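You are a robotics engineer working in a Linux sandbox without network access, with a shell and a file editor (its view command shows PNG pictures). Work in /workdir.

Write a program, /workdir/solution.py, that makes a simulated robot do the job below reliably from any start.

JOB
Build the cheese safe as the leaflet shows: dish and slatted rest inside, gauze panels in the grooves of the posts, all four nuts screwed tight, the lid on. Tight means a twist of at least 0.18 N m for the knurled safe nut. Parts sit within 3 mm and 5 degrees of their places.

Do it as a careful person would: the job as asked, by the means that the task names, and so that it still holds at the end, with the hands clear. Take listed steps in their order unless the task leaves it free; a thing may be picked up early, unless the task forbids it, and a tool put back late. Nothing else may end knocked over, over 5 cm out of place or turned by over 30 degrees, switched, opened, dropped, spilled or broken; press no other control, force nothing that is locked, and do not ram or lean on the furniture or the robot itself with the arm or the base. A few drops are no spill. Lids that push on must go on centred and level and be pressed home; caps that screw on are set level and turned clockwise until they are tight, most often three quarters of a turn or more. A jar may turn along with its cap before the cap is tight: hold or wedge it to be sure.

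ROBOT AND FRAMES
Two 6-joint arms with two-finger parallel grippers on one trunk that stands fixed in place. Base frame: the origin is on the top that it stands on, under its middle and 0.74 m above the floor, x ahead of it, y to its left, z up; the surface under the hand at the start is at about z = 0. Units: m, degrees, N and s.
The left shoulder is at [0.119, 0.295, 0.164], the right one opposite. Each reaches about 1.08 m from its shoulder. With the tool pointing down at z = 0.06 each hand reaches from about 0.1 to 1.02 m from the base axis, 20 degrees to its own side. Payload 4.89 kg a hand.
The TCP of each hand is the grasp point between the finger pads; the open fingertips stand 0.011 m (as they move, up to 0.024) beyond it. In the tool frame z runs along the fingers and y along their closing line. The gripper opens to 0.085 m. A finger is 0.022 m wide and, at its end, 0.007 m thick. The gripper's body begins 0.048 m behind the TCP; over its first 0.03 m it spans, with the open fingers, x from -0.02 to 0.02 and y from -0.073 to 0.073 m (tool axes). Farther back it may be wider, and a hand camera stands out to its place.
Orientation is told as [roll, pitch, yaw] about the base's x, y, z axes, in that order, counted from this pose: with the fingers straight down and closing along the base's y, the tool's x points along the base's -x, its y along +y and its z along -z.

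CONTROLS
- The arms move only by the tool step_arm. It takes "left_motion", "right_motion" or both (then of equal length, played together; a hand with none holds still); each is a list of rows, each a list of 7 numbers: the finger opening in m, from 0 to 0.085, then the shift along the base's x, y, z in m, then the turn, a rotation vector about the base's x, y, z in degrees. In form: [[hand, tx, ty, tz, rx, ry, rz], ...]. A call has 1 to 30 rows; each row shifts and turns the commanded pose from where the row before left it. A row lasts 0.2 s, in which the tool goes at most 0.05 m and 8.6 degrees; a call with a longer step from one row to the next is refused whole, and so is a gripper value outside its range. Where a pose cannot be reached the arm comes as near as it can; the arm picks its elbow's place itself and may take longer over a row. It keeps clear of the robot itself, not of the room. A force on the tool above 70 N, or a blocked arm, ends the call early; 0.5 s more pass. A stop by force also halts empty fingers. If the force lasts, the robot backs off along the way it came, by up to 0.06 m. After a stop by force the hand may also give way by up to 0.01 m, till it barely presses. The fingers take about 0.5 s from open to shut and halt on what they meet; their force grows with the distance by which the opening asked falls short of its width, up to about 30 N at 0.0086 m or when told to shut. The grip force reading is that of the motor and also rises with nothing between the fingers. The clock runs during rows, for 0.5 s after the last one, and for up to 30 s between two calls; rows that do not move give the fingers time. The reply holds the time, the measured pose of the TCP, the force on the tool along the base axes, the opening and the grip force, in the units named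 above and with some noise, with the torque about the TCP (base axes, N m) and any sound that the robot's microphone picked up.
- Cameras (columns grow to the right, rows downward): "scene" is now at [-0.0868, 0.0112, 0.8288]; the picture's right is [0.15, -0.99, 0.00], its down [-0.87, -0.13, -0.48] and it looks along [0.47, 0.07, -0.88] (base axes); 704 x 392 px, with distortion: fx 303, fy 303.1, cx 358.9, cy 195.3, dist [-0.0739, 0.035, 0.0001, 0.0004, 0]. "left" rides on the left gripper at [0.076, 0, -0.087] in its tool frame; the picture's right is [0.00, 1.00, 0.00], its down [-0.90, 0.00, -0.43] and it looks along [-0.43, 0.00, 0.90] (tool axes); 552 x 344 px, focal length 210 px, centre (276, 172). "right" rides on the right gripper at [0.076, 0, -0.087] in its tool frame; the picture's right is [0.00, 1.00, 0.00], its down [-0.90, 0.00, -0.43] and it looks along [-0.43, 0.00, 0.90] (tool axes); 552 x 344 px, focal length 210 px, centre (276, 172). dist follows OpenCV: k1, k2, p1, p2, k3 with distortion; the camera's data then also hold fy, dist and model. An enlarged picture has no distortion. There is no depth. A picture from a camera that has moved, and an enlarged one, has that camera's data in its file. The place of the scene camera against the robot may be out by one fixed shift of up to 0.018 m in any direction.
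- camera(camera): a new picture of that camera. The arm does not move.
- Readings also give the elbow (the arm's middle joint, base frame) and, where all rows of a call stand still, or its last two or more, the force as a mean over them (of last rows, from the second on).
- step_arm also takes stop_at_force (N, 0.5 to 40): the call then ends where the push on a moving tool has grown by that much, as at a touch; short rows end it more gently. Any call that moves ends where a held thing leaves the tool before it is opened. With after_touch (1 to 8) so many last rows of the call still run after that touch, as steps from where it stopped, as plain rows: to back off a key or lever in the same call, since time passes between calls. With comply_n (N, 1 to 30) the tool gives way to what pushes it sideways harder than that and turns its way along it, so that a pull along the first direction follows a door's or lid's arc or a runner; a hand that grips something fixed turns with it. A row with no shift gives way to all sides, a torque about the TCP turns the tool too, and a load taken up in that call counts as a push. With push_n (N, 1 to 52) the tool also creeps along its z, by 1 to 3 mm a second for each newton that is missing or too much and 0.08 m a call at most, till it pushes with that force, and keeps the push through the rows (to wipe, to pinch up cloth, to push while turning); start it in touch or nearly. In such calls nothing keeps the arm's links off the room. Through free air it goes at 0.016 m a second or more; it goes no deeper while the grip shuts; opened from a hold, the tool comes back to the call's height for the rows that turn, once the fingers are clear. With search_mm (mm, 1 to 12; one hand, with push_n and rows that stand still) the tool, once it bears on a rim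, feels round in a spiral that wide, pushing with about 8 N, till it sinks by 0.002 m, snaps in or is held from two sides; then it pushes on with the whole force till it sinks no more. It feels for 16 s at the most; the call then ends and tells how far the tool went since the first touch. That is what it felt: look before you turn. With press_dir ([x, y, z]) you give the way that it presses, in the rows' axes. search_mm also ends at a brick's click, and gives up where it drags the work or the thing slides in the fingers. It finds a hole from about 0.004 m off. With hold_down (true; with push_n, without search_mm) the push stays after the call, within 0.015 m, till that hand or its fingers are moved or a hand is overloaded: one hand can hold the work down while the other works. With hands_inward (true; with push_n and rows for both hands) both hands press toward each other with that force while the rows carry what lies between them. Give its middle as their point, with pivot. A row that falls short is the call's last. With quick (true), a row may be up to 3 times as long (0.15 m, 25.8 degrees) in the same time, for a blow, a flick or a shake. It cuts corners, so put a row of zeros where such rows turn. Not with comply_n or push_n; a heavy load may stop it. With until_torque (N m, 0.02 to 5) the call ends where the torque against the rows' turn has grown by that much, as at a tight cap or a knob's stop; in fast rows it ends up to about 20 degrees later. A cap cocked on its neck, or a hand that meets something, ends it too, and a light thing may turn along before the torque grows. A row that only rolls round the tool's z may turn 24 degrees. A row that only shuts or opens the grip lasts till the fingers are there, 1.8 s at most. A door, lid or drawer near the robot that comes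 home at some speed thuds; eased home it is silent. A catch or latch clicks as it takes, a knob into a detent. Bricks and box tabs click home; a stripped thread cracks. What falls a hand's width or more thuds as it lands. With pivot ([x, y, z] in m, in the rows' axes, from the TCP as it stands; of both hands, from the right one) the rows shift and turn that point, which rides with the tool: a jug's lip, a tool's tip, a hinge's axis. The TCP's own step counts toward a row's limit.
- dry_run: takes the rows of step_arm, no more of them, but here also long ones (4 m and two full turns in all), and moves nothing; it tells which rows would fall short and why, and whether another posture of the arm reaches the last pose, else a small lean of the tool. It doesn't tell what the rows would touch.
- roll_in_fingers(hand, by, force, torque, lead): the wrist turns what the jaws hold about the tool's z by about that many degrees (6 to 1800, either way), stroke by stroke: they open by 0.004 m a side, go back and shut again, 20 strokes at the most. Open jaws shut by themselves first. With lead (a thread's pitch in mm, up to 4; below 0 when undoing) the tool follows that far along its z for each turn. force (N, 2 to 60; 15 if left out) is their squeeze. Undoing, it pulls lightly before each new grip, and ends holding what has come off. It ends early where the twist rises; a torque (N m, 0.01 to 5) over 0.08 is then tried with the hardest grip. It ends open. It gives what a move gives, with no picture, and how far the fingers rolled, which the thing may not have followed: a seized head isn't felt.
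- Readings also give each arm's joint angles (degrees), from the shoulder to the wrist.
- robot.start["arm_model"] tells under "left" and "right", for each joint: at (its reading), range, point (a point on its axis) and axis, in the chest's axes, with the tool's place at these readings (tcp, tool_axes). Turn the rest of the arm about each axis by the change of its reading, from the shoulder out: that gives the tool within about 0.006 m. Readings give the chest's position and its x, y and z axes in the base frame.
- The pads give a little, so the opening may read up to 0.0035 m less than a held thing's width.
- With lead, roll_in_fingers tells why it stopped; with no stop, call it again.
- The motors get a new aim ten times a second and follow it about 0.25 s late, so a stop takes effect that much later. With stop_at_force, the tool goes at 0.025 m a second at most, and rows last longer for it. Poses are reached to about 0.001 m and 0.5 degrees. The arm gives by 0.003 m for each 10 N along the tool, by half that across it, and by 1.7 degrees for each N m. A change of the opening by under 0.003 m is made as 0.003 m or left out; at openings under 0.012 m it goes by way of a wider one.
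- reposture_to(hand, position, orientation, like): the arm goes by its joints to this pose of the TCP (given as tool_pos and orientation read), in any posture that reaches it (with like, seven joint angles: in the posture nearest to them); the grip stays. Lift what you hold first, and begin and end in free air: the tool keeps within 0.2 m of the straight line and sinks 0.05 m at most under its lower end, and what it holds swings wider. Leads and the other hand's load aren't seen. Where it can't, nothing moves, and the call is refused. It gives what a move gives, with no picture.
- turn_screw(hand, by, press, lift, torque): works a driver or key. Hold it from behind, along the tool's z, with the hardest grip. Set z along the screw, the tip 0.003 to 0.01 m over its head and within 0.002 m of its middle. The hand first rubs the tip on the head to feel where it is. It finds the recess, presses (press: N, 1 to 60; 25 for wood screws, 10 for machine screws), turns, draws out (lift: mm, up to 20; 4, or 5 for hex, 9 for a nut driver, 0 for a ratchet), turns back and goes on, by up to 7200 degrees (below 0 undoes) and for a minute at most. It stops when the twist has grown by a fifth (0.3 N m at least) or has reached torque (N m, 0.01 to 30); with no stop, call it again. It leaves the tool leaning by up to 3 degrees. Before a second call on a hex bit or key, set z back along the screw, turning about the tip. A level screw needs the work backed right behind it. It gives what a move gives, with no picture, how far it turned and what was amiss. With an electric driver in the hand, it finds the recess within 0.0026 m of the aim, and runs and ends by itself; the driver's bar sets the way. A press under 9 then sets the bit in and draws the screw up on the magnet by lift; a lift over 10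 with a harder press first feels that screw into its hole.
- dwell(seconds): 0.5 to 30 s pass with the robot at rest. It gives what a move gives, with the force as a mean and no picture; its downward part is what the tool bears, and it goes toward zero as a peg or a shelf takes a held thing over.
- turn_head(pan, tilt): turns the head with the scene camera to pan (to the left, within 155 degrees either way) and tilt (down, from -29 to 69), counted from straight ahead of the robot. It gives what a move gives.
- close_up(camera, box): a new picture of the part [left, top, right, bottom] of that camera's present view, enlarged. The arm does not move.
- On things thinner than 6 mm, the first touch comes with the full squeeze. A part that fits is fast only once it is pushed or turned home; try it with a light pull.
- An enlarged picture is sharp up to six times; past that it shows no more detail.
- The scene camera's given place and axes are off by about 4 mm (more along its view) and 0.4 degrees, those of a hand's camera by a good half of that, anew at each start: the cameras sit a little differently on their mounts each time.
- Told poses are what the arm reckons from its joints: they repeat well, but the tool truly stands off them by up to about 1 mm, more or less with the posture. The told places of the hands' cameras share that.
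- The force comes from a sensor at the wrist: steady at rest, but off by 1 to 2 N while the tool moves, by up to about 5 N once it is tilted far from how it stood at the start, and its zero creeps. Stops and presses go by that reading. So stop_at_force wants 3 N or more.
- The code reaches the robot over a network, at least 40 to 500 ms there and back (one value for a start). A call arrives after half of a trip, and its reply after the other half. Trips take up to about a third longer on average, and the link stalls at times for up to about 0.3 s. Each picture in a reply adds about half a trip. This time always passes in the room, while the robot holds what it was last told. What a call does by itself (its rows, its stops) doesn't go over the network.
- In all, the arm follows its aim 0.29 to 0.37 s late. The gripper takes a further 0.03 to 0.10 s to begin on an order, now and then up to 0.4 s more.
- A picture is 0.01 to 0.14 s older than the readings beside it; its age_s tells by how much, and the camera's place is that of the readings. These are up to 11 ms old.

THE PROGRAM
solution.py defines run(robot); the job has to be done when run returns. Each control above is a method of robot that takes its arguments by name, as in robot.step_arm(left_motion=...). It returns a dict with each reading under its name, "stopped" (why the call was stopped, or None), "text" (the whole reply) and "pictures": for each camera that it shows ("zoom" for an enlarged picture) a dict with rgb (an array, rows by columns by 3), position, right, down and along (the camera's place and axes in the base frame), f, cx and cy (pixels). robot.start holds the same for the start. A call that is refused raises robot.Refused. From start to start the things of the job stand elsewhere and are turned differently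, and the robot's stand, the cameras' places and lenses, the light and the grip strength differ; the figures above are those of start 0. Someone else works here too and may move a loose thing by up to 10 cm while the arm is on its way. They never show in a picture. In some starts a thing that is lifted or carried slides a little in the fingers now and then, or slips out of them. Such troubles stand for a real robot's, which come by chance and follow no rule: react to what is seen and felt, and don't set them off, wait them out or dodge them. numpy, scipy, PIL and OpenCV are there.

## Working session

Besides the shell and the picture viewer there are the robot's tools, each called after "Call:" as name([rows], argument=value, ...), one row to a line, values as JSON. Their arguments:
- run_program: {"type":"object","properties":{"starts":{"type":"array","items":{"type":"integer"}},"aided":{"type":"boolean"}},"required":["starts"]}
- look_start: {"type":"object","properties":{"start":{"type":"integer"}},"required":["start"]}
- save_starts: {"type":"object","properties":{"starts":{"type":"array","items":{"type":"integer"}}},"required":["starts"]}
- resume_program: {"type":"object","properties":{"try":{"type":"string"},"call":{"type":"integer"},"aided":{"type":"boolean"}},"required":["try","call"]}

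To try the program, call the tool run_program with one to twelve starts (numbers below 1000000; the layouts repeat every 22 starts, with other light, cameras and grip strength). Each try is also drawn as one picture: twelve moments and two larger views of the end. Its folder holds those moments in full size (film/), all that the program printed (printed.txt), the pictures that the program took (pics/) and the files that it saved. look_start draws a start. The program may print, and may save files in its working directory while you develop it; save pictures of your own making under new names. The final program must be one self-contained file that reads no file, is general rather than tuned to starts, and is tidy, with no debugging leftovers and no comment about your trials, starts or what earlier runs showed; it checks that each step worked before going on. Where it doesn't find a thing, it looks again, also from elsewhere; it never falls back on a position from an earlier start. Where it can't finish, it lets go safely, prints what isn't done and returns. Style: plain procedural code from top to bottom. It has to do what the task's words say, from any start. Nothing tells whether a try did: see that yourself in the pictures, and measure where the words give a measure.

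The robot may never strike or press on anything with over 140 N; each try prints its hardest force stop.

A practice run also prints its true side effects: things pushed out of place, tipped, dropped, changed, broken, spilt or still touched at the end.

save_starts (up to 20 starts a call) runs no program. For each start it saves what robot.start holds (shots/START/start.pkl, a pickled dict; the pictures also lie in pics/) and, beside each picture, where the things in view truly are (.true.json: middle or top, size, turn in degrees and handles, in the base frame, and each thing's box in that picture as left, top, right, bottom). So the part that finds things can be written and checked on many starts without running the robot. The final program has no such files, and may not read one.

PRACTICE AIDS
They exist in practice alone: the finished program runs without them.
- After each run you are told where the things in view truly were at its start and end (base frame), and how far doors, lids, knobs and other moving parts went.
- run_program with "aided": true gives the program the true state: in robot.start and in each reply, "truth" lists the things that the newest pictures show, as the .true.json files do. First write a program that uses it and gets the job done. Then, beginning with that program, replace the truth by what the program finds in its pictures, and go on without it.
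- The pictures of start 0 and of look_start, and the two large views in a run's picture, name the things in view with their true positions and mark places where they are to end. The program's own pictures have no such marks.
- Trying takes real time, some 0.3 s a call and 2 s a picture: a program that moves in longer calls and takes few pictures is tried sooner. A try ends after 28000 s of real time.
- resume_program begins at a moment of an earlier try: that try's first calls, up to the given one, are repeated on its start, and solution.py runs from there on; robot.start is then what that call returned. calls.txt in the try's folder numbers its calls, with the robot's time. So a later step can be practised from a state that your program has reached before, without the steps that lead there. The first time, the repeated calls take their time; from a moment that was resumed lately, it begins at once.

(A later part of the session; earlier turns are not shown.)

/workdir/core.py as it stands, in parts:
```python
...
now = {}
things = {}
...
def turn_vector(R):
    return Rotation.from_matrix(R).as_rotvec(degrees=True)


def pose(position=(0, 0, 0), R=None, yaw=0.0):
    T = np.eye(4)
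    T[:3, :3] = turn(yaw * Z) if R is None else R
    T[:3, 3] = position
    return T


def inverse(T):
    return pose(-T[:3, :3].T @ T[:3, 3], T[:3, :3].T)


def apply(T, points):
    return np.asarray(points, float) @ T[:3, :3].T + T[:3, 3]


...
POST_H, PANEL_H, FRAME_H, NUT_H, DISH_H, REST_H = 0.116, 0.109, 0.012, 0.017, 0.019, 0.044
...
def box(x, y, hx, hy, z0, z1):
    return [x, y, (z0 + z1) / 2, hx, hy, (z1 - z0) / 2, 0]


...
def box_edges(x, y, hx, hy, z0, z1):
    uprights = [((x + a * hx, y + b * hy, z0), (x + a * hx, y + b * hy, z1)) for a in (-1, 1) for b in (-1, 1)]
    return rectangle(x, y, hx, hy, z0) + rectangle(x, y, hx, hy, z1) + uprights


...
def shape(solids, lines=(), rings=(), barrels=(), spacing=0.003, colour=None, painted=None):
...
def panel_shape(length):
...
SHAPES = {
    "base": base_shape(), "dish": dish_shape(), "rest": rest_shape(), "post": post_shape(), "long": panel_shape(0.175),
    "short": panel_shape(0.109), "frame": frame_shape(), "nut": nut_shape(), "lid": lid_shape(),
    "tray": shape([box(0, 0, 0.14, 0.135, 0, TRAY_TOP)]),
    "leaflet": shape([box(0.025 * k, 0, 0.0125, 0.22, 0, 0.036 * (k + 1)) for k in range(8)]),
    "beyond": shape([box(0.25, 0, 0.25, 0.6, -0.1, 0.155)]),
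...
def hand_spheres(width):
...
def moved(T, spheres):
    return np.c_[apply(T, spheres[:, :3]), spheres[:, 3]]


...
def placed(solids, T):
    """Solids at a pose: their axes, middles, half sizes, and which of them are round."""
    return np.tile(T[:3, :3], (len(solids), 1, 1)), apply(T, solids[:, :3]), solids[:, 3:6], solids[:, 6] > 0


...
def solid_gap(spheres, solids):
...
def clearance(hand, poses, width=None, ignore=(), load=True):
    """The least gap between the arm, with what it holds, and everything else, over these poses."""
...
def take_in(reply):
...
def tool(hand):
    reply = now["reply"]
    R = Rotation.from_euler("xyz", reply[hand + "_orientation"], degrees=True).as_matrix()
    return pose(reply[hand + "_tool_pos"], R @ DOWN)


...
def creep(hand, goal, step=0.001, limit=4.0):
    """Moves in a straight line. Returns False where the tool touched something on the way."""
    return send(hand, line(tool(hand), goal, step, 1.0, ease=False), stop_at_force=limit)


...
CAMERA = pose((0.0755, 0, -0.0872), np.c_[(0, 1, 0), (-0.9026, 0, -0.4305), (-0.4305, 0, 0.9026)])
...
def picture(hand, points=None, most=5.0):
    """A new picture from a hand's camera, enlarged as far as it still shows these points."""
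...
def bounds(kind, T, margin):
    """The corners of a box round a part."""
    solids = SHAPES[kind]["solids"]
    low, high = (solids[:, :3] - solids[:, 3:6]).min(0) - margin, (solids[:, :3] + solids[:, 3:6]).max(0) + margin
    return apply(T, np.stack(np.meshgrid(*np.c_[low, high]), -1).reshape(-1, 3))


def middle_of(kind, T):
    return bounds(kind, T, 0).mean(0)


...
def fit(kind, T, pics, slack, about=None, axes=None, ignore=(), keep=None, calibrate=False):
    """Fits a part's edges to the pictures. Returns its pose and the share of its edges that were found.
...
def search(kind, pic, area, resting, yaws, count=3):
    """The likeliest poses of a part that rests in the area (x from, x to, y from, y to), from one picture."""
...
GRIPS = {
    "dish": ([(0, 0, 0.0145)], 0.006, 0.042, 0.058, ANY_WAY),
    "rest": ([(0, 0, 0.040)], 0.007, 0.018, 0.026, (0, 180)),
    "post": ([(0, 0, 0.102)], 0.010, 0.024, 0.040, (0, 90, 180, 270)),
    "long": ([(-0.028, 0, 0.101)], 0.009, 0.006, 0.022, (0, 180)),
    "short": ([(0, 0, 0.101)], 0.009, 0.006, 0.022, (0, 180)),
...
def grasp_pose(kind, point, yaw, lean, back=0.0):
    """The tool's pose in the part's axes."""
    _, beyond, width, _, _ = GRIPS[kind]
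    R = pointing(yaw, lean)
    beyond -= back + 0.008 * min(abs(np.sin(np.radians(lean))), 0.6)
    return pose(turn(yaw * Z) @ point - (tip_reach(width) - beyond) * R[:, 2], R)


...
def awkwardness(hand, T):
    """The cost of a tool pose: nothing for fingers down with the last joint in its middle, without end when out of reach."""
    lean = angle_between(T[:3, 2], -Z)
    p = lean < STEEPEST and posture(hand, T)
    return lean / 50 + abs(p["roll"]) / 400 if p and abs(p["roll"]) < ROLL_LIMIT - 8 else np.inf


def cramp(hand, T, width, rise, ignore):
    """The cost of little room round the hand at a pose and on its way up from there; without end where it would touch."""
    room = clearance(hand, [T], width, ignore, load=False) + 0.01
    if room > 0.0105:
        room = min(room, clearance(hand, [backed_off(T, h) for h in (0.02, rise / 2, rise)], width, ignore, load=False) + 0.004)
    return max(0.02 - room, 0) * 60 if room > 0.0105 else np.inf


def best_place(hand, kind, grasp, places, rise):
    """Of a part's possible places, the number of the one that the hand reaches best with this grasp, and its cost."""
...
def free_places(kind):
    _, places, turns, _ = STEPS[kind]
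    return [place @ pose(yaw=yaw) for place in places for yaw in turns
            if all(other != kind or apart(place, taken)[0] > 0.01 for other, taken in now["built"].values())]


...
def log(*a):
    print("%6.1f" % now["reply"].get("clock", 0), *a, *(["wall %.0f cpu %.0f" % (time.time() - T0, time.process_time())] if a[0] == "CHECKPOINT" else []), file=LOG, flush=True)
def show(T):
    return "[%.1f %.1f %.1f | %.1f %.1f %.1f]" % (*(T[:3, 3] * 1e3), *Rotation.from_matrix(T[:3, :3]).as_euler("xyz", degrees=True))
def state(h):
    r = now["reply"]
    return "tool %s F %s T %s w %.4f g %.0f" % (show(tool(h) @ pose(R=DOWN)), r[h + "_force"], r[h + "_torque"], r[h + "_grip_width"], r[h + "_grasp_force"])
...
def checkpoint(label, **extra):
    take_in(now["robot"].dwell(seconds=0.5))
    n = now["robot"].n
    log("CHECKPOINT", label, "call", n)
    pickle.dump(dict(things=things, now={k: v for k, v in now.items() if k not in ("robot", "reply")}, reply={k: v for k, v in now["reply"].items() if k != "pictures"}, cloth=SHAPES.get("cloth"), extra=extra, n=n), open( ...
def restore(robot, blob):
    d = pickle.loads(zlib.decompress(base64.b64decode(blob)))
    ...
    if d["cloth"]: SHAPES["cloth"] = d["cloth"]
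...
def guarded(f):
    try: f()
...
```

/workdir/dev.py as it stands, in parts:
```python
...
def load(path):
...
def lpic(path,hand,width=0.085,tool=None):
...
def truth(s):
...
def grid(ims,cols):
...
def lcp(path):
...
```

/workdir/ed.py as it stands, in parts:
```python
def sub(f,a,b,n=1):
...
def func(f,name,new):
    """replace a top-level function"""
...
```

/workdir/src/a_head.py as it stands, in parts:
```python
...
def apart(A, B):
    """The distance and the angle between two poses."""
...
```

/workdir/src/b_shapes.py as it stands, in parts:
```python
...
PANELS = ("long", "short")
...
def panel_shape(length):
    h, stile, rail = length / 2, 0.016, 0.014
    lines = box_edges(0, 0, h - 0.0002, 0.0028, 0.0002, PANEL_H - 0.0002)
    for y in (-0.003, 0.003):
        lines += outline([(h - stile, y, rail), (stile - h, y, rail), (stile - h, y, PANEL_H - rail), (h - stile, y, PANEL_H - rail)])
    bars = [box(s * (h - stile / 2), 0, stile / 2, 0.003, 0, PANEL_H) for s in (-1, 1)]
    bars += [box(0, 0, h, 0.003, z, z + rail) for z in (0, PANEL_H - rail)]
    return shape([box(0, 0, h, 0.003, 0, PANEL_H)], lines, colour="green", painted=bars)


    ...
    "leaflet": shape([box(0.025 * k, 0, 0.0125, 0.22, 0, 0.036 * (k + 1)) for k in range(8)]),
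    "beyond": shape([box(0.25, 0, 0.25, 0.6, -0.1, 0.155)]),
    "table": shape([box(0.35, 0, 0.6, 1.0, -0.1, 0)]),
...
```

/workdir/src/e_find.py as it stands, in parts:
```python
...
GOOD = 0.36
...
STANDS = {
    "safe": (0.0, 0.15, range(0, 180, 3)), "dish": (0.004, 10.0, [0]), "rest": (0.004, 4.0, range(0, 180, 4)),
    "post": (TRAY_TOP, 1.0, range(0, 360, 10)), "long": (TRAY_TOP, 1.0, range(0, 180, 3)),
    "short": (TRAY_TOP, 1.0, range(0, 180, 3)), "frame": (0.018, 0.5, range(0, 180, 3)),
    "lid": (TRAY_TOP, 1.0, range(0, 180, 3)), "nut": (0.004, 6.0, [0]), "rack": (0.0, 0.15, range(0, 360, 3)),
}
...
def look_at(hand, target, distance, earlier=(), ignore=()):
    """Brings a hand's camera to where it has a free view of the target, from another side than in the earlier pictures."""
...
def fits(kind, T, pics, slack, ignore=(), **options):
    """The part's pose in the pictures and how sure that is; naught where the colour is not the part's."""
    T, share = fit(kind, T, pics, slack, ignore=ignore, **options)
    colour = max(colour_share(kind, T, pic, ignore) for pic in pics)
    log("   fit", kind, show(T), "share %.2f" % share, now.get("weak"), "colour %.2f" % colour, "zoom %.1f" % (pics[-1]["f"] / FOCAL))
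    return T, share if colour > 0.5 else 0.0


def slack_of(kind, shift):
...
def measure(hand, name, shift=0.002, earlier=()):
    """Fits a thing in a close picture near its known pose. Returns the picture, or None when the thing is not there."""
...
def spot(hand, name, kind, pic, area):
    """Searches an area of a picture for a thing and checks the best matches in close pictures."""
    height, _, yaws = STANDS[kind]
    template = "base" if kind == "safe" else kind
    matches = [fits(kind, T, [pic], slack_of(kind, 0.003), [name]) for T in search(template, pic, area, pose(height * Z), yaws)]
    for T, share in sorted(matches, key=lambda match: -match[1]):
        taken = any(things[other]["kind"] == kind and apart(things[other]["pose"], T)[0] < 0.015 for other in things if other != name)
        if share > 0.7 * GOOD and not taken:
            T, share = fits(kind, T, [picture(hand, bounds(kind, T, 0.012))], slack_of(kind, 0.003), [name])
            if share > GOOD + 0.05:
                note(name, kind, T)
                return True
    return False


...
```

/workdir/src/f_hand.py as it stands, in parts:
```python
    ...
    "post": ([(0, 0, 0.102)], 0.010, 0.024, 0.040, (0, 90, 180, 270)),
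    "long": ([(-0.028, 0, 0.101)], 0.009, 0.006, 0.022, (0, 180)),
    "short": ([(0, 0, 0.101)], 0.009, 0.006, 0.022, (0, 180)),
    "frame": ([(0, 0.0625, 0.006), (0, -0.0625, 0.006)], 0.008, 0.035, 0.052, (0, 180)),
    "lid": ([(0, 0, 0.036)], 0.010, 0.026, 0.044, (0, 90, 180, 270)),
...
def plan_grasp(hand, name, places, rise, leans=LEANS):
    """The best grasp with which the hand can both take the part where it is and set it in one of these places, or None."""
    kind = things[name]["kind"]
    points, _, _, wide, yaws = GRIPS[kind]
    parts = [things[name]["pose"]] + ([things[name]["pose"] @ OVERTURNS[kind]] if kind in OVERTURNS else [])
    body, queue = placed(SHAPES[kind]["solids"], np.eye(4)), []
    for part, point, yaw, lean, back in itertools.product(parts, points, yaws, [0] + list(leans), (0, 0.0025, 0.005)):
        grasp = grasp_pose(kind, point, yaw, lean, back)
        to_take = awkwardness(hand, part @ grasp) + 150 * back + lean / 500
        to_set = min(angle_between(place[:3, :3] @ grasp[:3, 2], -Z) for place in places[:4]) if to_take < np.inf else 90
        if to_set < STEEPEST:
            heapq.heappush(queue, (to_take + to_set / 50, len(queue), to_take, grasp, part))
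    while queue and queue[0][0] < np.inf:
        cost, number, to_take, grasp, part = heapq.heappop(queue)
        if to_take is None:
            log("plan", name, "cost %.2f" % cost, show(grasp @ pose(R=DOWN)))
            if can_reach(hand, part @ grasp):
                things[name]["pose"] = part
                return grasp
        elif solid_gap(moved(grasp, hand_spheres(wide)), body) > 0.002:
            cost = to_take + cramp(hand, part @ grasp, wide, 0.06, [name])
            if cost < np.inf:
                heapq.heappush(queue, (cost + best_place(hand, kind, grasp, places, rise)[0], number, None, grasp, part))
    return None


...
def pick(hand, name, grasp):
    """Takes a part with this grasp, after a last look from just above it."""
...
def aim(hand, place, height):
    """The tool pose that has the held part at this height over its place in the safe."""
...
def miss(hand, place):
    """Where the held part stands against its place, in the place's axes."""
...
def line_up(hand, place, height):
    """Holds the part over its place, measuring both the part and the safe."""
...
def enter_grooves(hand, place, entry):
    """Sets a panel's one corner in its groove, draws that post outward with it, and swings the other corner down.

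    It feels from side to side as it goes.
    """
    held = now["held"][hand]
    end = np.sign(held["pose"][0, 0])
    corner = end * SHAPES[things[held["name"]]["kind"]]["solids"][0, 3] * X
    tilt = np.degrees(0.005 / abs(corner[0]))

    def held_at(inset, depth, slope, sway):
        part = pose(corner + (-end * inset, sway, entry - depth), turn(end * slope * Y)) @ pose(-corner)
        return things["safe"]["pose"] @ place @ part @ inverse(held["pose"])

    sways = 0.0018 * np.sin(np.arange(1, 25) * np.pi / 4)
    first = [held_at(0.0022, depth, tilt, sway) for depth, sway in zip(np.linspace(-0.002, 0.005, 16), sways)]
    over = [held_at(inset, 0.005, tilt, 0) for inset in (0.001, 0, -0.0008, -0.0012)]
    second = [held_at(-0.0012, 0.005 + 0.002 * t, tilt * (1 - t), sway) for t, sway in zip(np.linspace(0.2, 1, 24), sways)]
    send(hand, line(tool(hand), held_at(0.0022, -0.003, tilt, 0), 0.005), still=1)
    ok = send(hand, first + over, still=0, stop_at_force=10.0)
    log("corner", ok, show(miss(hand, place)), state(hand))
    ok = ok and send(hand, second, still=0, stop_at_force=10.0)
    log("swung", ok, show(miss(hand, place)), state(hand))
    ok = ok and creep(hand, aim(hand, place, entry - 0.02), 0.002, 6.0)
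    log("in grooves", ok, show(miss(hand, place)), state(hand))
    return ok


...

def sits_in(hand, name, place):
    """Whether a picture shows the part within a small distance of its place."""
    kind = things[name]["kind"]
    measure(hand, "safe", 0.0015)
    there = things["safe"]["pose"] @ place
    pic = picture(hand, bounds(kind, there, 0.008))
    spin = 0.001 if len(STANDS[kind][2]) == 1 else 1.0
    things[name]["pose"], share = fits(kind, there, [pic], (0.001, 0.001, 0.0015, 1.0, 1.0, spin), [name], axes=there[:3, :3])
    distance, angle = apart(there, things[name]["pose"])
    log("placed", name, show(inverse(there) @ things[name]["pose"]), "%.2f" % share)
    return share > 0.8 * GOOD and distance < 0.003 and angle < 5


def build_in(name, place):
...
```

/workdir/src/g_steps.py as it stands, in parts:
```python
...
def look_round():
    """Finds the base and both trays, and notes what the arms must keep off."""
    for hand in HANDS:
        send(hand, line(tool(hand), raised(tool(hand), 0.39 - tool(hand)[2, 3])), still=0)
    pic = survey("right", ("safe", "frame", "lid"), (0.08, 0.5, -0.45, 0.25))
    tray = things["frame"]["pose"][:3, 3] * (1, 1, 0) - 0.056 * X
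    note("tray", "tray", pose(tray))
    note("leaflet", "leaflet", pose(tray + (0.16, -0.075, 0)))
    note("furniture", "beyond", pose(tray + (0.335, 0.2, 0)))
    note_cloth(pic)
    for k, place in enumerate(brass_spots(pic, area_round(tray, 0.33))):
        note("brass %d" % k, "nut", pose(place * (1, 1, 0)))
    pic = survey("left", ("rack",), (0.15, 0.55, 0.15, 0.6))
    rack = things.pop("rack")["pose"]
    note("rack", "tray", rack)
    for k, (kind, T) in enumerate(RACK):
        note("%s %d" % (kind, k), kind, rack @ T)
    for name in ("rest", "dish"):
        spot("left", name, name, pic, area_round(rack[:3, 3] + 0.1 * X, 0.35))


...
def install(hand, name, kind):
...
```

```bash
cd /workdir && cat > t1.py <<'E'
from dev import *
import core,re,time
from core import *
cases=[]
for s in (132,134,135,136,137,140,142,146,147):
    L=open(f'runs/019_start{s}/log.txt').read().split('\n'); seen=set()
    for i,l in enumerate(L):
        m=re.search(r'CHECKPOINT ((long|short) \d) lined up call (\d+)',l)
        if m and m.group(1) not in seen:
            seen.add(m.group(1)); n=int(m.group(3))
            lev=[re.search(r'levelled \[\S+ \S+ (\S+)',x) for x in L[i:i+3]]; lev=[float(x.group(1)) for x in lev if x]
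            cases.append((s,m.group(1),n,lev[0] if lev else None))
def picfile(s,n):
    # pictures are numbered differently from calls: find by camera position
    return [f for f in sorted(glob.glob(f'runs/019_start{s}/pics/*_zoom.json'))]
data=[]
for s,name,n,lev in cases:
    lcp(f'runs/019_start{s}/cp_{n}.pkl'); T=tool('left'); held=now['held']['left']
    cam=(T@CAMERA)[:3,3]
    fs=[f for f in picfile(s,n) if np.linalg.norm(np.array(json.load(open(f))['position'])-cam)<0.003]
    data.append((s,name,n,lev,fs[0][:-5]))
pickle.dump(data,open('v/held.pkl','wb')); print(len(data))
E
python3 t1.py; cat > t2.py <<'E'
from dev import *
import core,sys
from core import *
core.log=lambda *a:None
def pshape(length,t,dz,dx):
    h, stile, rail = length / 2, 0.016, 0.014
    lines = box_edges(0, 0, h - dx, t, dz, PANEL_H - dz)
    sh=panel_shape(length); n=shape([box(0, 0, h, 0.003, 0, PANEL_H)], lines, colour="green")
    sh['points'],sh['tangents']=n['points'],n['tangents']; return sh
data=pickle.load(open('v/held.pkl','rb'))
out={}
for s,name,n,lev,f in data:
    lcp(f'runs/019_start{s}/cp_{n}.pkl'); T=tool('left'); held=now['held']['left']; kind=name.split()[0]
    pic=lpic(f,'left',0.006,T)
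    H=held['taken']; g=apply(inverse(H),(0,0,.012))
    H0=pose((0,0,0),np.round(H[:3,:3])); H0[:3,3]=np.array((0,0,.012))-H0[:3,:3]@g; H0[1,3]=0
    if lev: H0[2,3]-=(111-lev)*1e-3
    row='%d %s %s'%(s,name,lev)
    for t in (.0028,.0029,.003,.0031):
        SHAPES[kind]=pshape(.175 if kind=='long' else .109,t,.0002,.0002)
        P,sh=fit(kind,T@H0,[pic],(0.003,.0004,.004,.3,4,.3),axes=T[:3,:3],about=apply(T,(0,0,.012)),ignore=[name])
        D=inverse(T)@P@inverse(H0); e=np.r_[(apply(D,(0,0,.012))-(0,0,.012))*1e3,turn_vector(D[:3,:3])]
        row+=' | x%5.1f z%5.1f p%5.1f %.2f'%(e[0],e[2],e[4],sh); out.setdefault((kind,t),[]).append((e[0],e[2],e[4],sh))
    if kind=='long': print(row)
for k,v in out.items(): print(k,np.mean(v,0).round(2),np.std(v,0).round(2))
E
python3 t2.py
```

```text
23
132 long 0 None | x  0.4 z -0.2 p  2.3 0.84 | x -0.0 z -1.0 p -0.3 0.88 | x -0.2 z -0.5 p -0.3 0.92 | x -0.4 z  0.2 p -0.2 0.94
134 long 1 111.4 | x  0.3 z -1.2 p  0.8 0.76 | x  0.1 z -0.9 p  0.1 0.73 | x -0.1 z -0.4 p  0.1 0.69 | x -0.2 z  0.3 p  0.2 0.74
134 long 0 110.7 | x  0.4 z -1.9 p -0.0 0.75 | x  0.5 z -1.4 p  0.7 0.87 | x  0.4 z -0.8 p  0.8 0.90 | x  0.1 z -0.4 p  0.0 0.82
135 long 1 108.0 | x  0.5 z -0.2 p  2.5 0.66 | x  0.4 z  0.3 p  2.5 0.64 | x  0.4 z  0.1 p  2.6 0.66 | x  0.1 z  0.4 p  1.9 0.52
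135 long 0 106.9 | x  0.6 z -1.0 p  0.9 0.81 | x  0.5 z -0.3 p  1.1 0.82 | x  0.4 z  0.0 p  1.1 0.70 | x  0.0 z  0.0 p  0.2 0.69
136 long 1 111.4 | x -0.1 z -0.7 p  0.5 0.76 | x -0.3 z -0.1 p  0.5 0.83 | x -0.4 z  0.5 p  0.5 0.79 | x -0.5 z  1.2 p  0.5 0.75
136 long 0 114.6 | x -0.2 z -1.3 p  5.0 0.57 | x -0.5 z -0.9 p  4.4 0.84 | x -0.6 z  0.1 p  4.5 0.81 | x -0.8 z  0.7 p  4.4 0.83
137 long 0 None | x  0.2 z -1.8 p  1.2 0.80 | x  0.1 z -1.2 p  1.2 0.85 | x -0.1 z -0.5 p  1.2 0.87 | x -0.3 z  0.3 p  1.3 0.85
140 long 0 None | x  0.2 z  0.2 p  2.6 0.69 | x -0.0 z  0.9 p  2.6 0.66 | x -0.9 z  0.9 p  3.1 0.68 | x -1.1 z  1.7 p  3.1 0.56
142 long 0 111.0 | x  0.5 z -1.0 p  0.8 0.82 | x  0.3 z -0.3 p  0.9 0.83 | x  0.1 z  0.1 p  0.5 0.55 | x -0.1 z  1.1 p  1.0 0.79
142 long 1 110.0 | x  1.2 z -1.6 p  0.7 0.79 | x  1.0 z -0.9 p  0.7 0.86 | x  0.7 z -0.7 p -0.2 0.76 | x  0.6 z -0.1 p -0.1 0.74
146 long 0 109.2 | x  1.2 z -1.1 p -0.3 0.86 | x  1.0 z -0.5 p -0.3 0.89 | x  0.9 z  0.1 p -0.2 0.91 | x  0.7 z  0.8 p -0.2 0.87
146 long 1 108.8 | x  1.0 z -1.2 p  0.2 0.85 | x  0.8 z -0.5 p  0.2 0.92 | x  0.7 z  0.1 p  0.3 0.90 | x  0.5 z  1.0 p  0.4 0.89
147 long 1 114.0 | x  0.9 z -1.6 p  0.5 0.82 | x  0.7 z -1.0 p  0.6 0.88 | x  0.6 z -0.3 p  0.7 0.89 | x  0.4 z  0.4 p  0.7 0.88
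147 long 0 111.8 | x -0.0 z -0.9 p  1.2 0.85 | x -0.2 z -0.2 p  1.1 0.87 | x -0.4 z  0.6 p  1.2 0.87 | x -0.7 z  0.5 p  0.3 0.87
('long', 0.0028) [ 0.48 -1.04  1.26  0.78] [0.44 0.59 1.29 0.08]
('long', 0.0029) [ 0.3  -0.53  1.08  0.83] [0.45 0.6  1.2  0.08]
('long', 0.003) [ 0.1  -0.05  1.05  0.79] [0.52 0.47 1.31 0.11]
('long', 0.0031) [-0.1   0.54  0.9   0.78] [0.52 0.53 1.28 0.12]
('short', 0.0028) [ 0.32 -1.9   0.9   0.7 ] [0.43 0.67 0.52 0.06]
('short', 0.0029) [-0.   -1.7   0.71  0.78] [0.44 0.6  0.52 0.05]
('short', 0.003) [-0.19 -1.13  0.7   0.81] [0.49 0.49 0.52 0.05]
('short', 0.0031) [-0.43 -0.4   0.52  0.79] [0.44 0.48 0.48 0.05]
```

```bash
cd /workdir && cat > why.py <<'E'
from dev import *
import core,time,sys
from core import *
class R:
    def dry_run(s,**k): return {'text':''}
def why(f,hand,name,leans=(0,-15,15,-28,28)):
    lcp(f); now['robot']=R(); kind=things[name]['kind']; part=things[name]['pose']; print(f,name,show(part))
    pts,_,_,wide,yaws=GRIPS[kind]
    there=[things['safe']['pose']@p for p in free_places(kind)]
    def near(T,w,ig=()):
        return [(n,round(clearance(hand,[T],w,[m for m in things if m!=n],load=False)*1e3,1)) for n in things if n not in ig and clearance(hand,[T],w,[m for m in things if m!=n],load=False)<min(.01,clearance(hand,[T],w,list(things))-1e-6)]
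    for p in pts:
      for yaw in list(yaws)[::max(1,len(yaws)//4)]:
        for lean in leans:
            g=grasp_pose(kind,p,yaw,lean); T=part@g
            a=awkwardness(hand,T)
            if a<9: print(p,yaw,lean,'%.2f'%a,'self %.1f'%(1e3*solid_gap(moved(g,hand_spheres(wide)),placed(SHAPES[kind]['solids'],np.eye(4)))),near(T,wide,[name]),'cramp %.2f'%cramp(hand,T,wide,.06,[name]),'place %.2f'%best_place(hand,kind,g,there,.06)[0],near(there[0]@g,GRIPS[kind][2]+.009))
if __name__=='__main__':
    why(sys.argv[1],sys.argv[2],sys.argv[3],eval(sys.argv[4]) if len(sys.argv)>4 else (0,-15,15))
E
python3 why.py runs/019_start147/cp_392.pkl right frame "(0,)"; python3 why.py runs/019_start145/cp_81.pkl left rest;  python3 why.py runs/019_start153/cp_91.pkl left rest;  python3 why.py runs/019_start136/cp_346.pkl left "short 2" "(0,)"
```

```text
runs/019_start147/cp_392.pkl frame [434.4 -385.8 21.4 | -0.3 0.8 90.0]
(0, 0.0625, 0.006) 0 0 0.29 self 8.0 [('lid', np.float64(-2.7))] cramp inf place 0.14 []
(0, 0.0625, 0.006) 180 0 0.21 self 8.0 [('leaflet', np.float64(-8.3))] cramp inf place 0.14 []
(0, -0.0625, 0.006) 0 0 0.27 self 8.0 [('leaflet', np.float64(-8.3))] cramp inf place 0.16 []
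(0, -0.0625, 0.006) 180 0 0.20 self 8.0 [('lid', np.float64(-2.7))] cramp inf place 0.16 []
runs/019_start145/cp_81.pkl rest [598.2 560.2 3.7 | 6.9 -0.9 106.8]
(0, 0, 0.04) 0 0 0.34 self 1.0 [('furniture', np.float64(-16.0))] cramp inf place 0.18 []
(0, 0, 0.04) 0 -15 0.56 self 1.1 [('furniture', np.float64(-22.0))] cramp inf place 0.50 []
(0, 0, 0.04) 0 15 0.50 self 1.1 [('furniture', np.float64(-9.7))] cramp inf place 0.45 []
(0, 0, 0.04) 180 0 0.39 self 1.0 [('furniture', np.float64(-16.0))] cramp inf place 0.18 []
(0, 0, 0.04) 180 -15 0.58 self 1.1 [('furniture', np.float64(-9.7))] cramp inf place 0.50 []
(0, 0, 0.04) 180 15 0.58 self 1.1 [('furniture', np.float64(-22.0))] cramp inf place 0.45 []
runs/019_start153/cp_91.pkl rest [545.4 373.0 9.8 | -0.2 -0.2 106.4]
(0, 0, 0.04) 0 0 0.25 self 1.0 [('furniture', np.float64(-0.9))] cramp inf place 0.13 []
(0, 0, 0.04) 0 -15 0.57 self 1.1 [('furniture', np.float64(-7.0))] cramp inf place 0.45 []
(0, 0, 0.04) 0 15 0.51 self 1.1 [('furniture', np.float64(5.3)), ('post 4', np.float64(9.5)), ('post 5', np.float64(7.0))] cramp inf place 0.42 []
(0, 0, 0.04) 180 0 0.22 self 1.0 [('furniture', np.float64(-0.9))] cramp inf place 0.13 []
(0, 0, 0.04) 180 -15 0.53 self 1.1 [('furniture', np.float64(5.3)), ('post 4', np.float64(9.5)), ('post 5', np.float64(7.0))] cramp inf place 0.45 []
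(0, 0, 0.04) 180 15 0.49 self 1.1 [('furniture', np.float64(-7.0))] cramp inf place 0.42 []
runs/019_start136/cp_346.pkl short 2 [467.7 111.6 7.7 | -0.0 0.0 90.4]
(0, 0, 0.101) 0 0 0.28 self 7.5 [('safe', np.float64(4.9))] cramp inf place 0.04 []
(0, 0, 0.101) 180 0 0.17 self 7.5 [('safe', np.float64(4.9))] cramp inf place 0.04 []
```

```bash
cd /workdir && cat > t1.py <<'E'
from dev import *
import core
from core import *
ims=[]
for s in (13,21,3,15,2,10):
    d=json.load(open(f'shots/{s}/pics/000_scene.json')); im=cv2.imread(f'shots/{s}/pics/000_scene.png')
    b=truth(s)['safe top frame'][0]['centre']; X0,Y0=b[0]-.056,b[1]+.335
    R=np.array([d['right'],d['down'],d['along']]); K=np.array([[d['f'],0,d['cx']],[0,d.get('fy',d['f']),d['cy']],[0,0,1]]); dist=np.array(d.get('dist',[0]*5),float)
    def pr(P): return cv2.projectPoints((np.array(P,float)-d['position'])@R.T,np.zeros(3),np.zeros(3),K,dist)[0][:,0]
    im=cv2.resize(im,None,fx=2,fy=2,interpolation=cv2.INTER_CUBIC)
    for dx in (.335,.385,.435):
        for k,u in enumerate(pr([(X0+dx,Y0+y,.15) for y in np.arange(-.4,.61,.1)])): cv2.circle(im,tuple((u*2).astype(int)),2,(0,0,255) if k==4 else (255,255,0),-1)
    ims.append(im[0:330,330:1030])
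cv2.imwrite('v/a.png',grid(ims,2))
E
python3 t1.py
```

```text
(no output)
```

View /workdir/v/a.png

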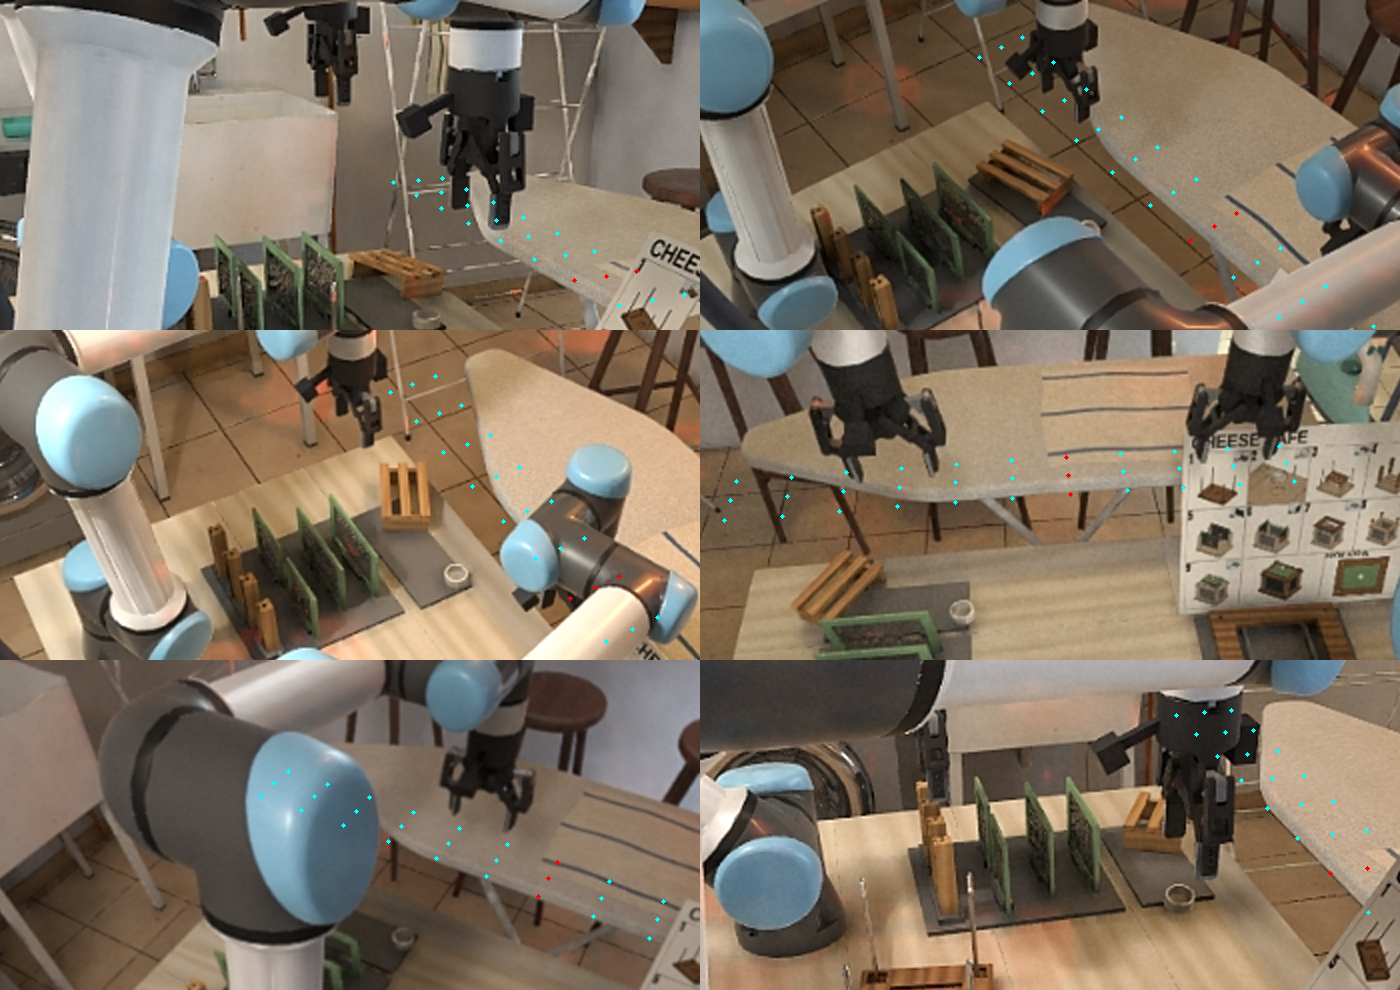

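```bash
cd /workdir && awk '/CHECKPOINT ready/{f=1} f' runs/019_start150/log.txt | head -22 | cut -c1-120; awk '/plan dish/{f=1} f' runs/019_start153/log.txt | head -5 | cut -c1-120; awk '/plan short 2/{f=1} f' runs/019_start147/log.txt | head -12 | cut -c1-120;  awk '/SLIP short 2/{f=1} f' runs/019_start136/log.txt | head -22 | cut -c1-120; ls runs/019_start150/pics | grep png | tail -22 | tr '\n' ' '
```

```text
 115.5 CHECKPOINT ready call 49 wall 357 cpu 8
 115.5 plan dish cost 0.35 [0.0 0.0 30.6 | 0.0 0.0 0.0]
 123.0    fit dish [617.6 346.5 7.2 | 0.0 1.1 0.0] share 0.68 0.77 0.59 129 colour 0.29 zoom 3.6
 123.0 TROUBLE the dish is not where it was
 123.0    fit dish [617.7 346.5 7.3 | 0.1 1.1 0.0] share 0.69 0.78 0.61 129 colour 0.29 zoom 3.6
 125.0 CHECKPOINT lost dish call 55 wall 384 cpu 10
 127.3    fit dish [616.3 347.8 4.4 | 4.5 4.0 0.1] share 0.52 0.56 0.48 113 colour 0.93 zoom 1.4
 127.3    fit dish [706.3 268.0 4.4 | -1.0 -2.6 0.0] share 0.08 0.12 0.05 131 colour 0.80 zoom 1.4
 127.3    fit dish [671.0 293.7 3.7 | -5.2 -2.8 0.3] share 0.08 0.14 0.05 128 colour 1.00 zoom 1.4
 127.3    fit dish [616.8 347.8 6.6 | 4.4 3.0 0.1] share 0.55 0.62 0.49 112 colour 0.66 zoom 5.0
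 127.3 plan dish cost 0.44 [0.0 0.0 30.6 | 0.0 0.0 0.0]
 133.3    fit dish [617.5 346.7 7.2 | -0.3 1.3 -0.0] share 0.67 0.78 0.57 130 colour 0.29 zoom 3.6
 133.3 TROUBLE the dish is not where it was
 133.3    fit dish [617.6 346.7 7.2 | -0.3 1.3 -0.0] share 0.66 0.77 0.57 130 colour 0.25 zoom 3.6
 135.3 CHECKPOINT lost dish call 64 wall 412 cpu 12
 137.7    fit dish [617.4 346.6 3.6 | 0.5 0.5 0.0] share 0.51 0.52 0.49 96 colour 0.99 zoom 1.4
 137.7    fit dish [669.6 293.3 4.3 | -6.1 -5.3 0.5] share 0.09 0.13 0.07 113 colour 1.00 zoom 1.4
 137.7    fit dish [506.3 319.3 4.5 | -1.7 0.4 -0.1] share 0.17 0.24 0.12 130 colour 0.84 zoom 1.4
 137.7    fit dish [616.3 345.8 6.5 | -2.0 3.6 -0.1] share 0.56 0.62 0.50 112 colour 0.55 zoom 5.0
 137.7 plan dish cost 0.42 [0.0 0.0 30.6 | 0.0 0.0 0.0]
 143.7    fit dish [617.6 346.5 7.3 | -0.0 1.4 -0.0] share 0.70 0.78 0.62 129 colour 0.25 zoom 3.7
 143.7 TROUBLE the dish is not where it was
 124.8 plan dish cost 1.05 [-3.6 3.0 32.1 | -0.0 -15.0 -40.0]
 133.4    fit dish [553.5 208.2 7.4 | 41.4 4.5 -0.2] share 0.07 0.10 0.05 131 colour 1.00 zoom 3.0
 133.4 TROUBLE the dish is not where it was
 133.4    fit dish [553.2 208.2 7.4 | 42.2 2.5 -1.8] share 0.09 0.11 0.07 131 colour 1.00 zoom 3.0
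 135.6 CHECKPOINT lost dish call 60 wall 489 cpu 10
 496.6 plan short 2 cost 0.28 [0.0 0.0 116.4 | 0.0 0.0 180.0]
 501.5    fit short [354.5 216.4 9.4 | 0.3 -0.0 89.6] share 0.58 0.68 0.50 163 colour 0.79 zoom 1.9
 502.9    fit short [355.3 216.3 8.9 | -0.4 0.0 89.7] share 0.72 0.79 0.66 251 colour 0.45 zoom 2.0
 502.9 TROUBLE the short 2 is not where it was
 502.9    fit short [355.3 216.2 10.4 | -0.3 -0.0 89.8] share 0.74 0.85 0.65 253 colour 0.63 zoom 1.9
 502.9 plan short 2 cost 0.28 [0.0 0.0 116.4 | 0.0 0.0 180.0]
 505.6    fit short [353.3 216.3 11.1 | 0.9 0.0 89.6] share 0.62 0.70 0.55 230 colour 0.59 zoom 1.9
 507.1    fit short [354.8 216.1 12.0 | -0.1 -0.0 89.7] share 0.70 0.80 0.61 251 colour 0.45 zoom 2.0
 507.1 TROUBLE the short 2 is not where it was
 507.1    fit short [354.9 216.5 10.7 | -0.1 -0.0 89.7] share 0.63 0.80 0.50 250 colour 0.74 zoom 1.9
 507.1 plan short 2 cost 0.28 [0.0 0.0 116.4 | 0.0 0.0 180.0]
 509.8    fit short [354.7 216.4 11.2 | 0.1 0.0 89.7] share 0.65 0.69 0.61 170 colour 0.81 zoom 1.9
 609.9 SLIP short 2 tool [355.6 364.5 158.7 | 0.6 -0.3 89.9] F [-0.7, 0.4, 0.2] T [-0.02, -0.1, 0.01] w 0.0000 g 19 stop
 609.9 TROUBLE the short 2 slipped out of the fingers
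 609.9    fit short [351.1 368.0 7.9 | 0.2 -0.2 90.2] share 0.40 0.60 0.27 164 colour 0.65 zoom 1.9
 609.9 plan short 2 cost 0.23 [0.0 0.0 116.4 | 0.0 0.0 0.0]
 613.3    fit short [351.1 367.0 7.9 | -0.3 -0.2 91.9] share 0.36 0.44 0.29 161 colour 0.58 zoom 1.9
 613.3 TROUBLE the short 2 is not where it was
 613.3    fit short [358.2 368.5 7.8 | -1.4 -0.1 92.6] share 0.32 0.47 0.22 221 colour 0.47 zoom 1.9
 615.3 CHECKPOINT lost short 2 call 334 wall 1759 cpu 24
 617.3    fit short [349.8 366.4 8.0 | 0.0 0.3 93.8] share 0.18 0.36 0.09 172 colour 0.68 zoom 1.3
 617.3    fit short [349.6 346.5 8.0 | 0.0 -0.1 86.8] share 0.12 0.33 0.04 161 colour 0.48 zoom 1.3
 617.3    fit short [349.0 381.3 7.9 | 0.0 0.2 93.7] share 0.30 0.39 0.23 161 colour 0.66 zoom 1.3
 617.3    fit short [349.8 384.0 7.8 | 0.0 0.5 90.7] share 0.29 0.43 0.19 150 colour 0.51 zoom 2.5
 621.0    fit short [347.7 361.1 8.4 | 0.0 0.2 89.7] share 0.25 0.31 0.19 250 colour 0.47 zoom 1.4
 621.0    fit short [342.4 376.0 7.9 | 0.0 -0.1 88.7] share 0.15 0.23 0.10 247 colour 0.73 zoom 1.4
 621.0    fit short [347.6 346.0 8.4 | 0.0 -0.8 90.0] share 0.17 0.28 0.11 250 colour 0.36 zoom 1.4
 624.8    fit short [344.4 365.4 7.9 | -0.1 -0.5 89.7] share 0.33 0.39 0.28 251 colour 0.61 zoom 1.0
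 624.8    fit short [350.2 387.2 8.1 | -0.0 0.1 88.7] share 0.23 0.39 0.13 233 colour 0.49 zoom 1.0
 624.8    fit short [353.0 460.6 8.0 | -0.0 0.1 87.1] share 0.25 0.35 0.18 155 colour 0.74 zoom 1.0
 624.8    fit short [350.0 364.2 8.0 | -0.1 -0.3 88.5] share 0.27 0.37 0.19 251 colour 0.51 zoom 3.2
 629.2    fit short [467.5 95.2 7.9 | 0.0 0.2 91.0] share 0.48 0.79 0.29 32 colour 0.96 zoom 1.0
 629.2    fit short [467.7 79.0 8.0 | 0.0 0.0 90.6] share 0.60 0.89 0.41 32 colour 1.00 zoom 1.0
 629.2    fit short [467.4 110.8 7.9 | -0.0 0.0 91.1] share 0.72 0.86 0.61 28 colour 1.00 zoom 1.0
048_zoom.png 052_zoom.png 056_zoom.png 059_zoom.png 070_zoom.png 071_zoom.png 075_zoom.png 076_zoom.png 080_zoom.png 081_zoom.png 085_zoom.png 086_zoom.png 091_zoom.png 092_zoom.png 095_zoom.png 096_zoom.png 101_zoom.png 102_zoom.png 105_zoom.png 106_zoom.png 109_zoom.png 110_zoom.png 
```

```bash
cd /workdir && python3 - <<'E'
from ed import *
sub('b_shapes.py','box_edges(0, 0, h - 0.0002, 0.0028, 0.0002, PANEL_H - 0.0002)','box_edges(0, 0, h - 0.0002, 0.003, 0.0002, PANEL_H - 0.0002)')
sub('b_shapes.py','''    "beyond": shape([box(0.25, 0, 0.25, 0.6, -0.1, 0.155)]),''','''    "beyond": shape([box(x + 0.25, y - 0.6, 0.25, 0.6, -0.1, 0.155) for x, y in ((0, 0.25), (0.015, 0.32), (0.04, 0.41), (0.075, 0.6))]),''')
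sub('g_steps.py','pose(tray + (0.335, 0.2, 0))','pose(tray + (0.335, 0.335, 0))')
sub('f_hand.py','"long": ([(-0.028, 0, 0.101)]','"long": ([(0, 0, 0.101)]')
sub('f_hand.py','0.008, 0.035, 0.052, (0, 180)','0.008, 0.035, 0.043, (0, 180)')
sub('f_hand.py','body) > 0.002:','body) > 0.0005:')
sub('f_hand.py','''        to_take = awkwardness(hand, part @ grasp) + 150 * back + lean / 500
''','''        blind = kind == "long" and lean > -15
        to_take = awkwardness(hand, part @ grasp) + 150 * back + lean / 500 + 1.5 * blind
''')
sub('f_hand.py','end = np.sign(held["pose"][0, 0])','end = np.sign(apply(inverse(held["pose"]), CAMERA[:3, 3])[0])')
sub('e_find.py','''    """The part's pose in the pictures and how sure that is; naught where the colour is not the part's."""''','''    """The part's pose in the pictures and how sure that is, which is less where the colour is not the part's."""''')
sub('e_find.py','return T, share if colour > 0.5 else 0.0','return T, share * min(0.6 + 0.7 * colour, 1.0)')
sub('e_find.py','''    matches = [fits(kind, T, [pic], slack_of(kind, 0.003), [name]) for T in search(template, pic, area, pose(height * Z), yaws)]
''','''    matches = [fits(kind, T, [pic], slack_of(kind, 0.003), [name]) for T in search(template, pic, area, pose(height * Z), yaws)]
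''')
func('f_hand.py','sits_in','''
def sits_in(hand, name, place):
    """Whether a picture shows the part within a small distance of its place."""
    kind = things[name]["kind"]
    measure(hand, "safe", 0.0015)
    there = things["safe"]["pose"] @ place
    pic = picture(hand, bounds(kind, there, 0.008))
    lean, spin = 0.25 if kind in ("post", *PANELS) else 1.0, 0.001 if len(STANDS[kind][2]) == 1 else 1.0
    T, share = fits(kind, there, [pic], (0.001, 0.001, 0.0015, lean, lean, spin), [name], axes=there[:3, :3])
    things[name]["pose"] = T
    log("placed", name, show(inverse(there) @ T), "%.2f" % share)
    return share > 0.8 * GOOD and np.linalg.norm(middle_of(kind, T) - middle_of(kind, there)) < 0.003 and apart(T, there)[1] < 5
''')
E
cat > exp/n1.py <<'E'
def tell(r):
    log("   >>", r["stopped"], {k: v for k, v in r.items() if not k.startswith(("left_", "right_", "chest", "text", "pict", "stopped", "head"))}, state("right"))
def run(robot):
    ex = restore(robot, BLOB)
    things["furniture"]["pose"] = pose(things["tray"]["pose"][:3, 3] + (0.335, 0.335, 0))
    def body():
        hand = "right"
        install("right", "frame", "frame")
        for n in things:
            if n.startswith("brass"): log(n, show(things[n]["pose"]))
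        name = min([n for n in things if n.startswith("brass")], key=lambda n: np.linalg.norm(things[n]["pose"][:2, 3] - (0.39, -0.236)))
        look_at(hand, things[name]["pose"][:3, 3] + 0.01 * Z, 0.16, ignore=[name])
        measure(hand, name, 0.004)
        places = free_places("nut")
        there = [things["safe"]["pose"] @ p for p in places]
        grasp = plan_grasp(hand, name, there, 0.05, leans=())
        pick(hand, name, grasp)
        place = places[best_place(hand, "nut", grasp, there, 0.05)[1]]
        line_up(hand, place, 0.028)
        checkpoint("nut lined up", place=place)
        log(creep(hand, aim(hand, place, -0.002), 0.001, 4.0), show(miss(hand, place)), state(hand))
        picture(hand, bounds("nut", things[name]["pose"], 0.02))
        for k in range(4):
            r = take_in(now["robot"].step_arm(right_motion=[[0, 0, 0, 0, 0, 0, -5]] * 8 + [[0] * 7] * 2, push_n=4, until_torque=0.1))
            tell(r); log(show(miss(hand, place)))
        for k in range(4):
            r = take_in(now["robot"].roll_in_fingers(hand=hand, by=720, force=15, torque=0.25, lead=1.0))
            tell(r); log(r["text"][-500:])
            picture(hand, bounds("nut", things["safe"]["pose"] @ place, 0.02))
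    guarded(body)
E
CP=runs/019_start147/cp_392.pkl ./build.sh exp/n1.py; python3 why.py runs/019_start147/cp_392.pkl right frame "(0,)"; tail -2 runs/019_start147/calls.txt
```

```text
runs/019_start147/cp_392.pkl frame [434.4 -385.8 21.4 | -0.3 0.8 90.0]
(0, 0.0625, 0.006) 0 0 0.29 self 3.5 [('lid', np.float64(-0.6))] cramp inf place 0.14 []
(0, 0.0625, 0.006) 180 0 0.21 self 3.5 [('leaflet', np.float64(-5.5))] cramp inf place 0.14 []
(0, -0.0625, 0.006) 0 0 0.27 self 3.5 [('leaflet', np.float64(-5.5))] cramp inf place 0.16 []
(0, -0.0625, 0.006) 180 0 0.20 self 3.5 [('lid', np.float64(-0.6))] cramp inf place 0.16 []
391 641.8 s step_arm
392 643.3 s dwell
```

```bash
cd /workdir && cat > t2.py <<'E'
from why import *
for s,n in ((147,392),(134,363),(142,370),(146,364)):
    lcp(f'runs/019_start{s}/cp_{n}.pkl'); now['robot']=R(); print(show(things['frame']['pose']),show(things['lid']['pose']))
    things["furniture"]["pose"] = pose(things["tray"]["pose"][:3, 3] + (0.335, 0.335, 0))
    print(plan_grasp('right','frame',[things['safe']['pose']@p for p in free_places('frame')],.06) is not None)
for s,n in ((145,81),(153,91)):
    lcp(f'runs/019_start{s}/cp_{n}.pkl'); now['robot']=R()
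    things["furniture"]["pose"] = pose(things["tray"]["pose"][:3, 3] + (0.335, 0.335, 0))
    print(plan_grasp('left','rest',[things['safe']['pose']@p for p in free_places('rest')],.06) is not None)
    print(plan_grasp('left','long 0',[things['safe']['pose']@p for p in free_places('long')],.14) is not None)
E
python3 t2.py
```

```text
[434.4 -385.8 21.4 | -0.3 0.8 90.0] [290.5 -333.8 10.6 | -0.3 1.6 89.9]
 643.3 plan frame cost 1.23 [0.0 62.5 23.5 | 0.0 0.0 180.0]
True
[388.4 -185.1 16.3 | -0.0 0.4 89.9] [245.2 -133.5 6.5 | -0.5 0.6 90.0]
 835.2 plan frame cost 1.20 [0.0 62.5 23.5 | 0.0 0.0 0.0]
True
[436.8 -186.7 15.7 | 0.3 -0.2 90.2] [292.7 -134.4 8.0 | -0.2 -0.3 90.2]
 828.9 plan frame cost 1.20 [0.0 62.5 23.5 | 0.0 0.0 0.0]
True
[392.1 -185.4 16.3 | -0.2 -0.2 90.0] [248.3 -132.9 7.5 | 0.1 -0.4 89.9]
 718.8 plan frame cost 1.16 [0.0 62.5 23.5 | 0.0 0.0 0.0]
True
 171.6 plan rest cost 0.51 [0.0 0.0 57.3 | 0.0 0.0 0.0]
True
 171.6 plan long 0 cost 0.92 [-4.5 0.0 117.8 | 0.0 -15.0 0.0]
True
 181.5 plan rest cost 0.35 [0.0 0.0 57.3 | 0.0 0.0 180.0]
True
 181.5 plan long 0 cost 0.95 [-4.5 0.0 117.8 | 0.0 -15.0 0.0]
True
```

Call:
resume_program(try="019_start147", call=392)

```text
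start 147: the program ran to its end; ended at 706 s after 41 calls; force stops 0; side effects: none; picture: runs/020_start147/film.png
truly, at the start (base frame, m): cheese safe base middle [0.216, -0.039, 0.08], turned 122.0 degrees; grooved safe post middle [0.275, 0.384, 0.066], turned 90.0 degrees; grooved safe post middle [0.275, 0.318, 0.066], turned 90.0 degrees; grooved safe post middle [0.275, 0.252, 0.066], turned 90.0 degrees; long gauze panel middle [0.425, 0.285, 0.063], turned -90.0 degrees; long gauze panel middle [0.49, 0.285, 0.063], turned -90.0 degrees; short gauze panel middle [0.355, 0.354, 0.063], turned -90.0 degrees; short gauze panel middle [0.355, 0.216, 0.063], turned -90.0 degrees; little vinegar dish middle [0.563, 0.163, 0.018], turned 159.0 degrees; slatted cheese rest middle [0.627, 0.386, 0.026], turned -31.0 degrees; safe top frame middle [0.436, -0.385, 0.024], turned -90.0 degrees; cheese safe lid middle [0.292, -0.333, 0.03], turned -90.0 degrees; knurled safe nut middle [0.16, -0.379, 0.009], turned 120.0 degrees; knurled safe nut middle [0.275, -0.491, 0.017], turned 19.0 degrees; knurled safe nut middle [0.39, -0.236, 0.009], turned 86.0 degrees; knurled safe nut middle [0.321, -0.499, 0.017], turned -90.0 degrees
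truly, at the end (base frame, m): cheese safe base middle [0.411, -0.053, 0.08], turned 90.0 degrees; grooved safe post middle [0.349, 0.042, 0.073], turned -90.0 degrees; grooved safe post middle [0.473, 0.043, 0.073], turned -180.0 degrees; grooved safe post middle [0.473, -0.148, 0.073], turned 90.0 degrees; grooved safe post middle [0.349, -0.148, 0.073], turned 0.0 degrees; long gauze panel middle [0.473, -0.053, 0.076], turned -90.0 degrees; long gauze panel middle [0.349, -0.053, 0.076], turned -90.0 degrees; short gauze panel middle [0.411, -0.149, 0.076], turned -180.0 degrees; short gauze panel middle [0.412, 0.043, 0.076], turned 0.0 degrees; little vinegar dish middle [0.41, -0.053, 0.025], turned 109.0 degrees; slatted cheese rest middle [0.411, -0.053, 0.037], turned -90.0 degrees; safe top frame middle [0.412, -0.054, 0.137], turned 90.0 degrees; cheese safe lid middle [0.292, -0.333, 0.03], turned -90.0 degrees; knurled safe nut middle [0.16, -0.379, 0.009], turned 120.0 degrees; knurled safe nut middle [0.275, -0.491, 0.017], turned 19.0 degrees; knurled safe nut middle [0.39, -0.236, 0.009], turned 86.0 degrees
FAILED Trouble('the fingers did not get hold of the brass 3')
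```

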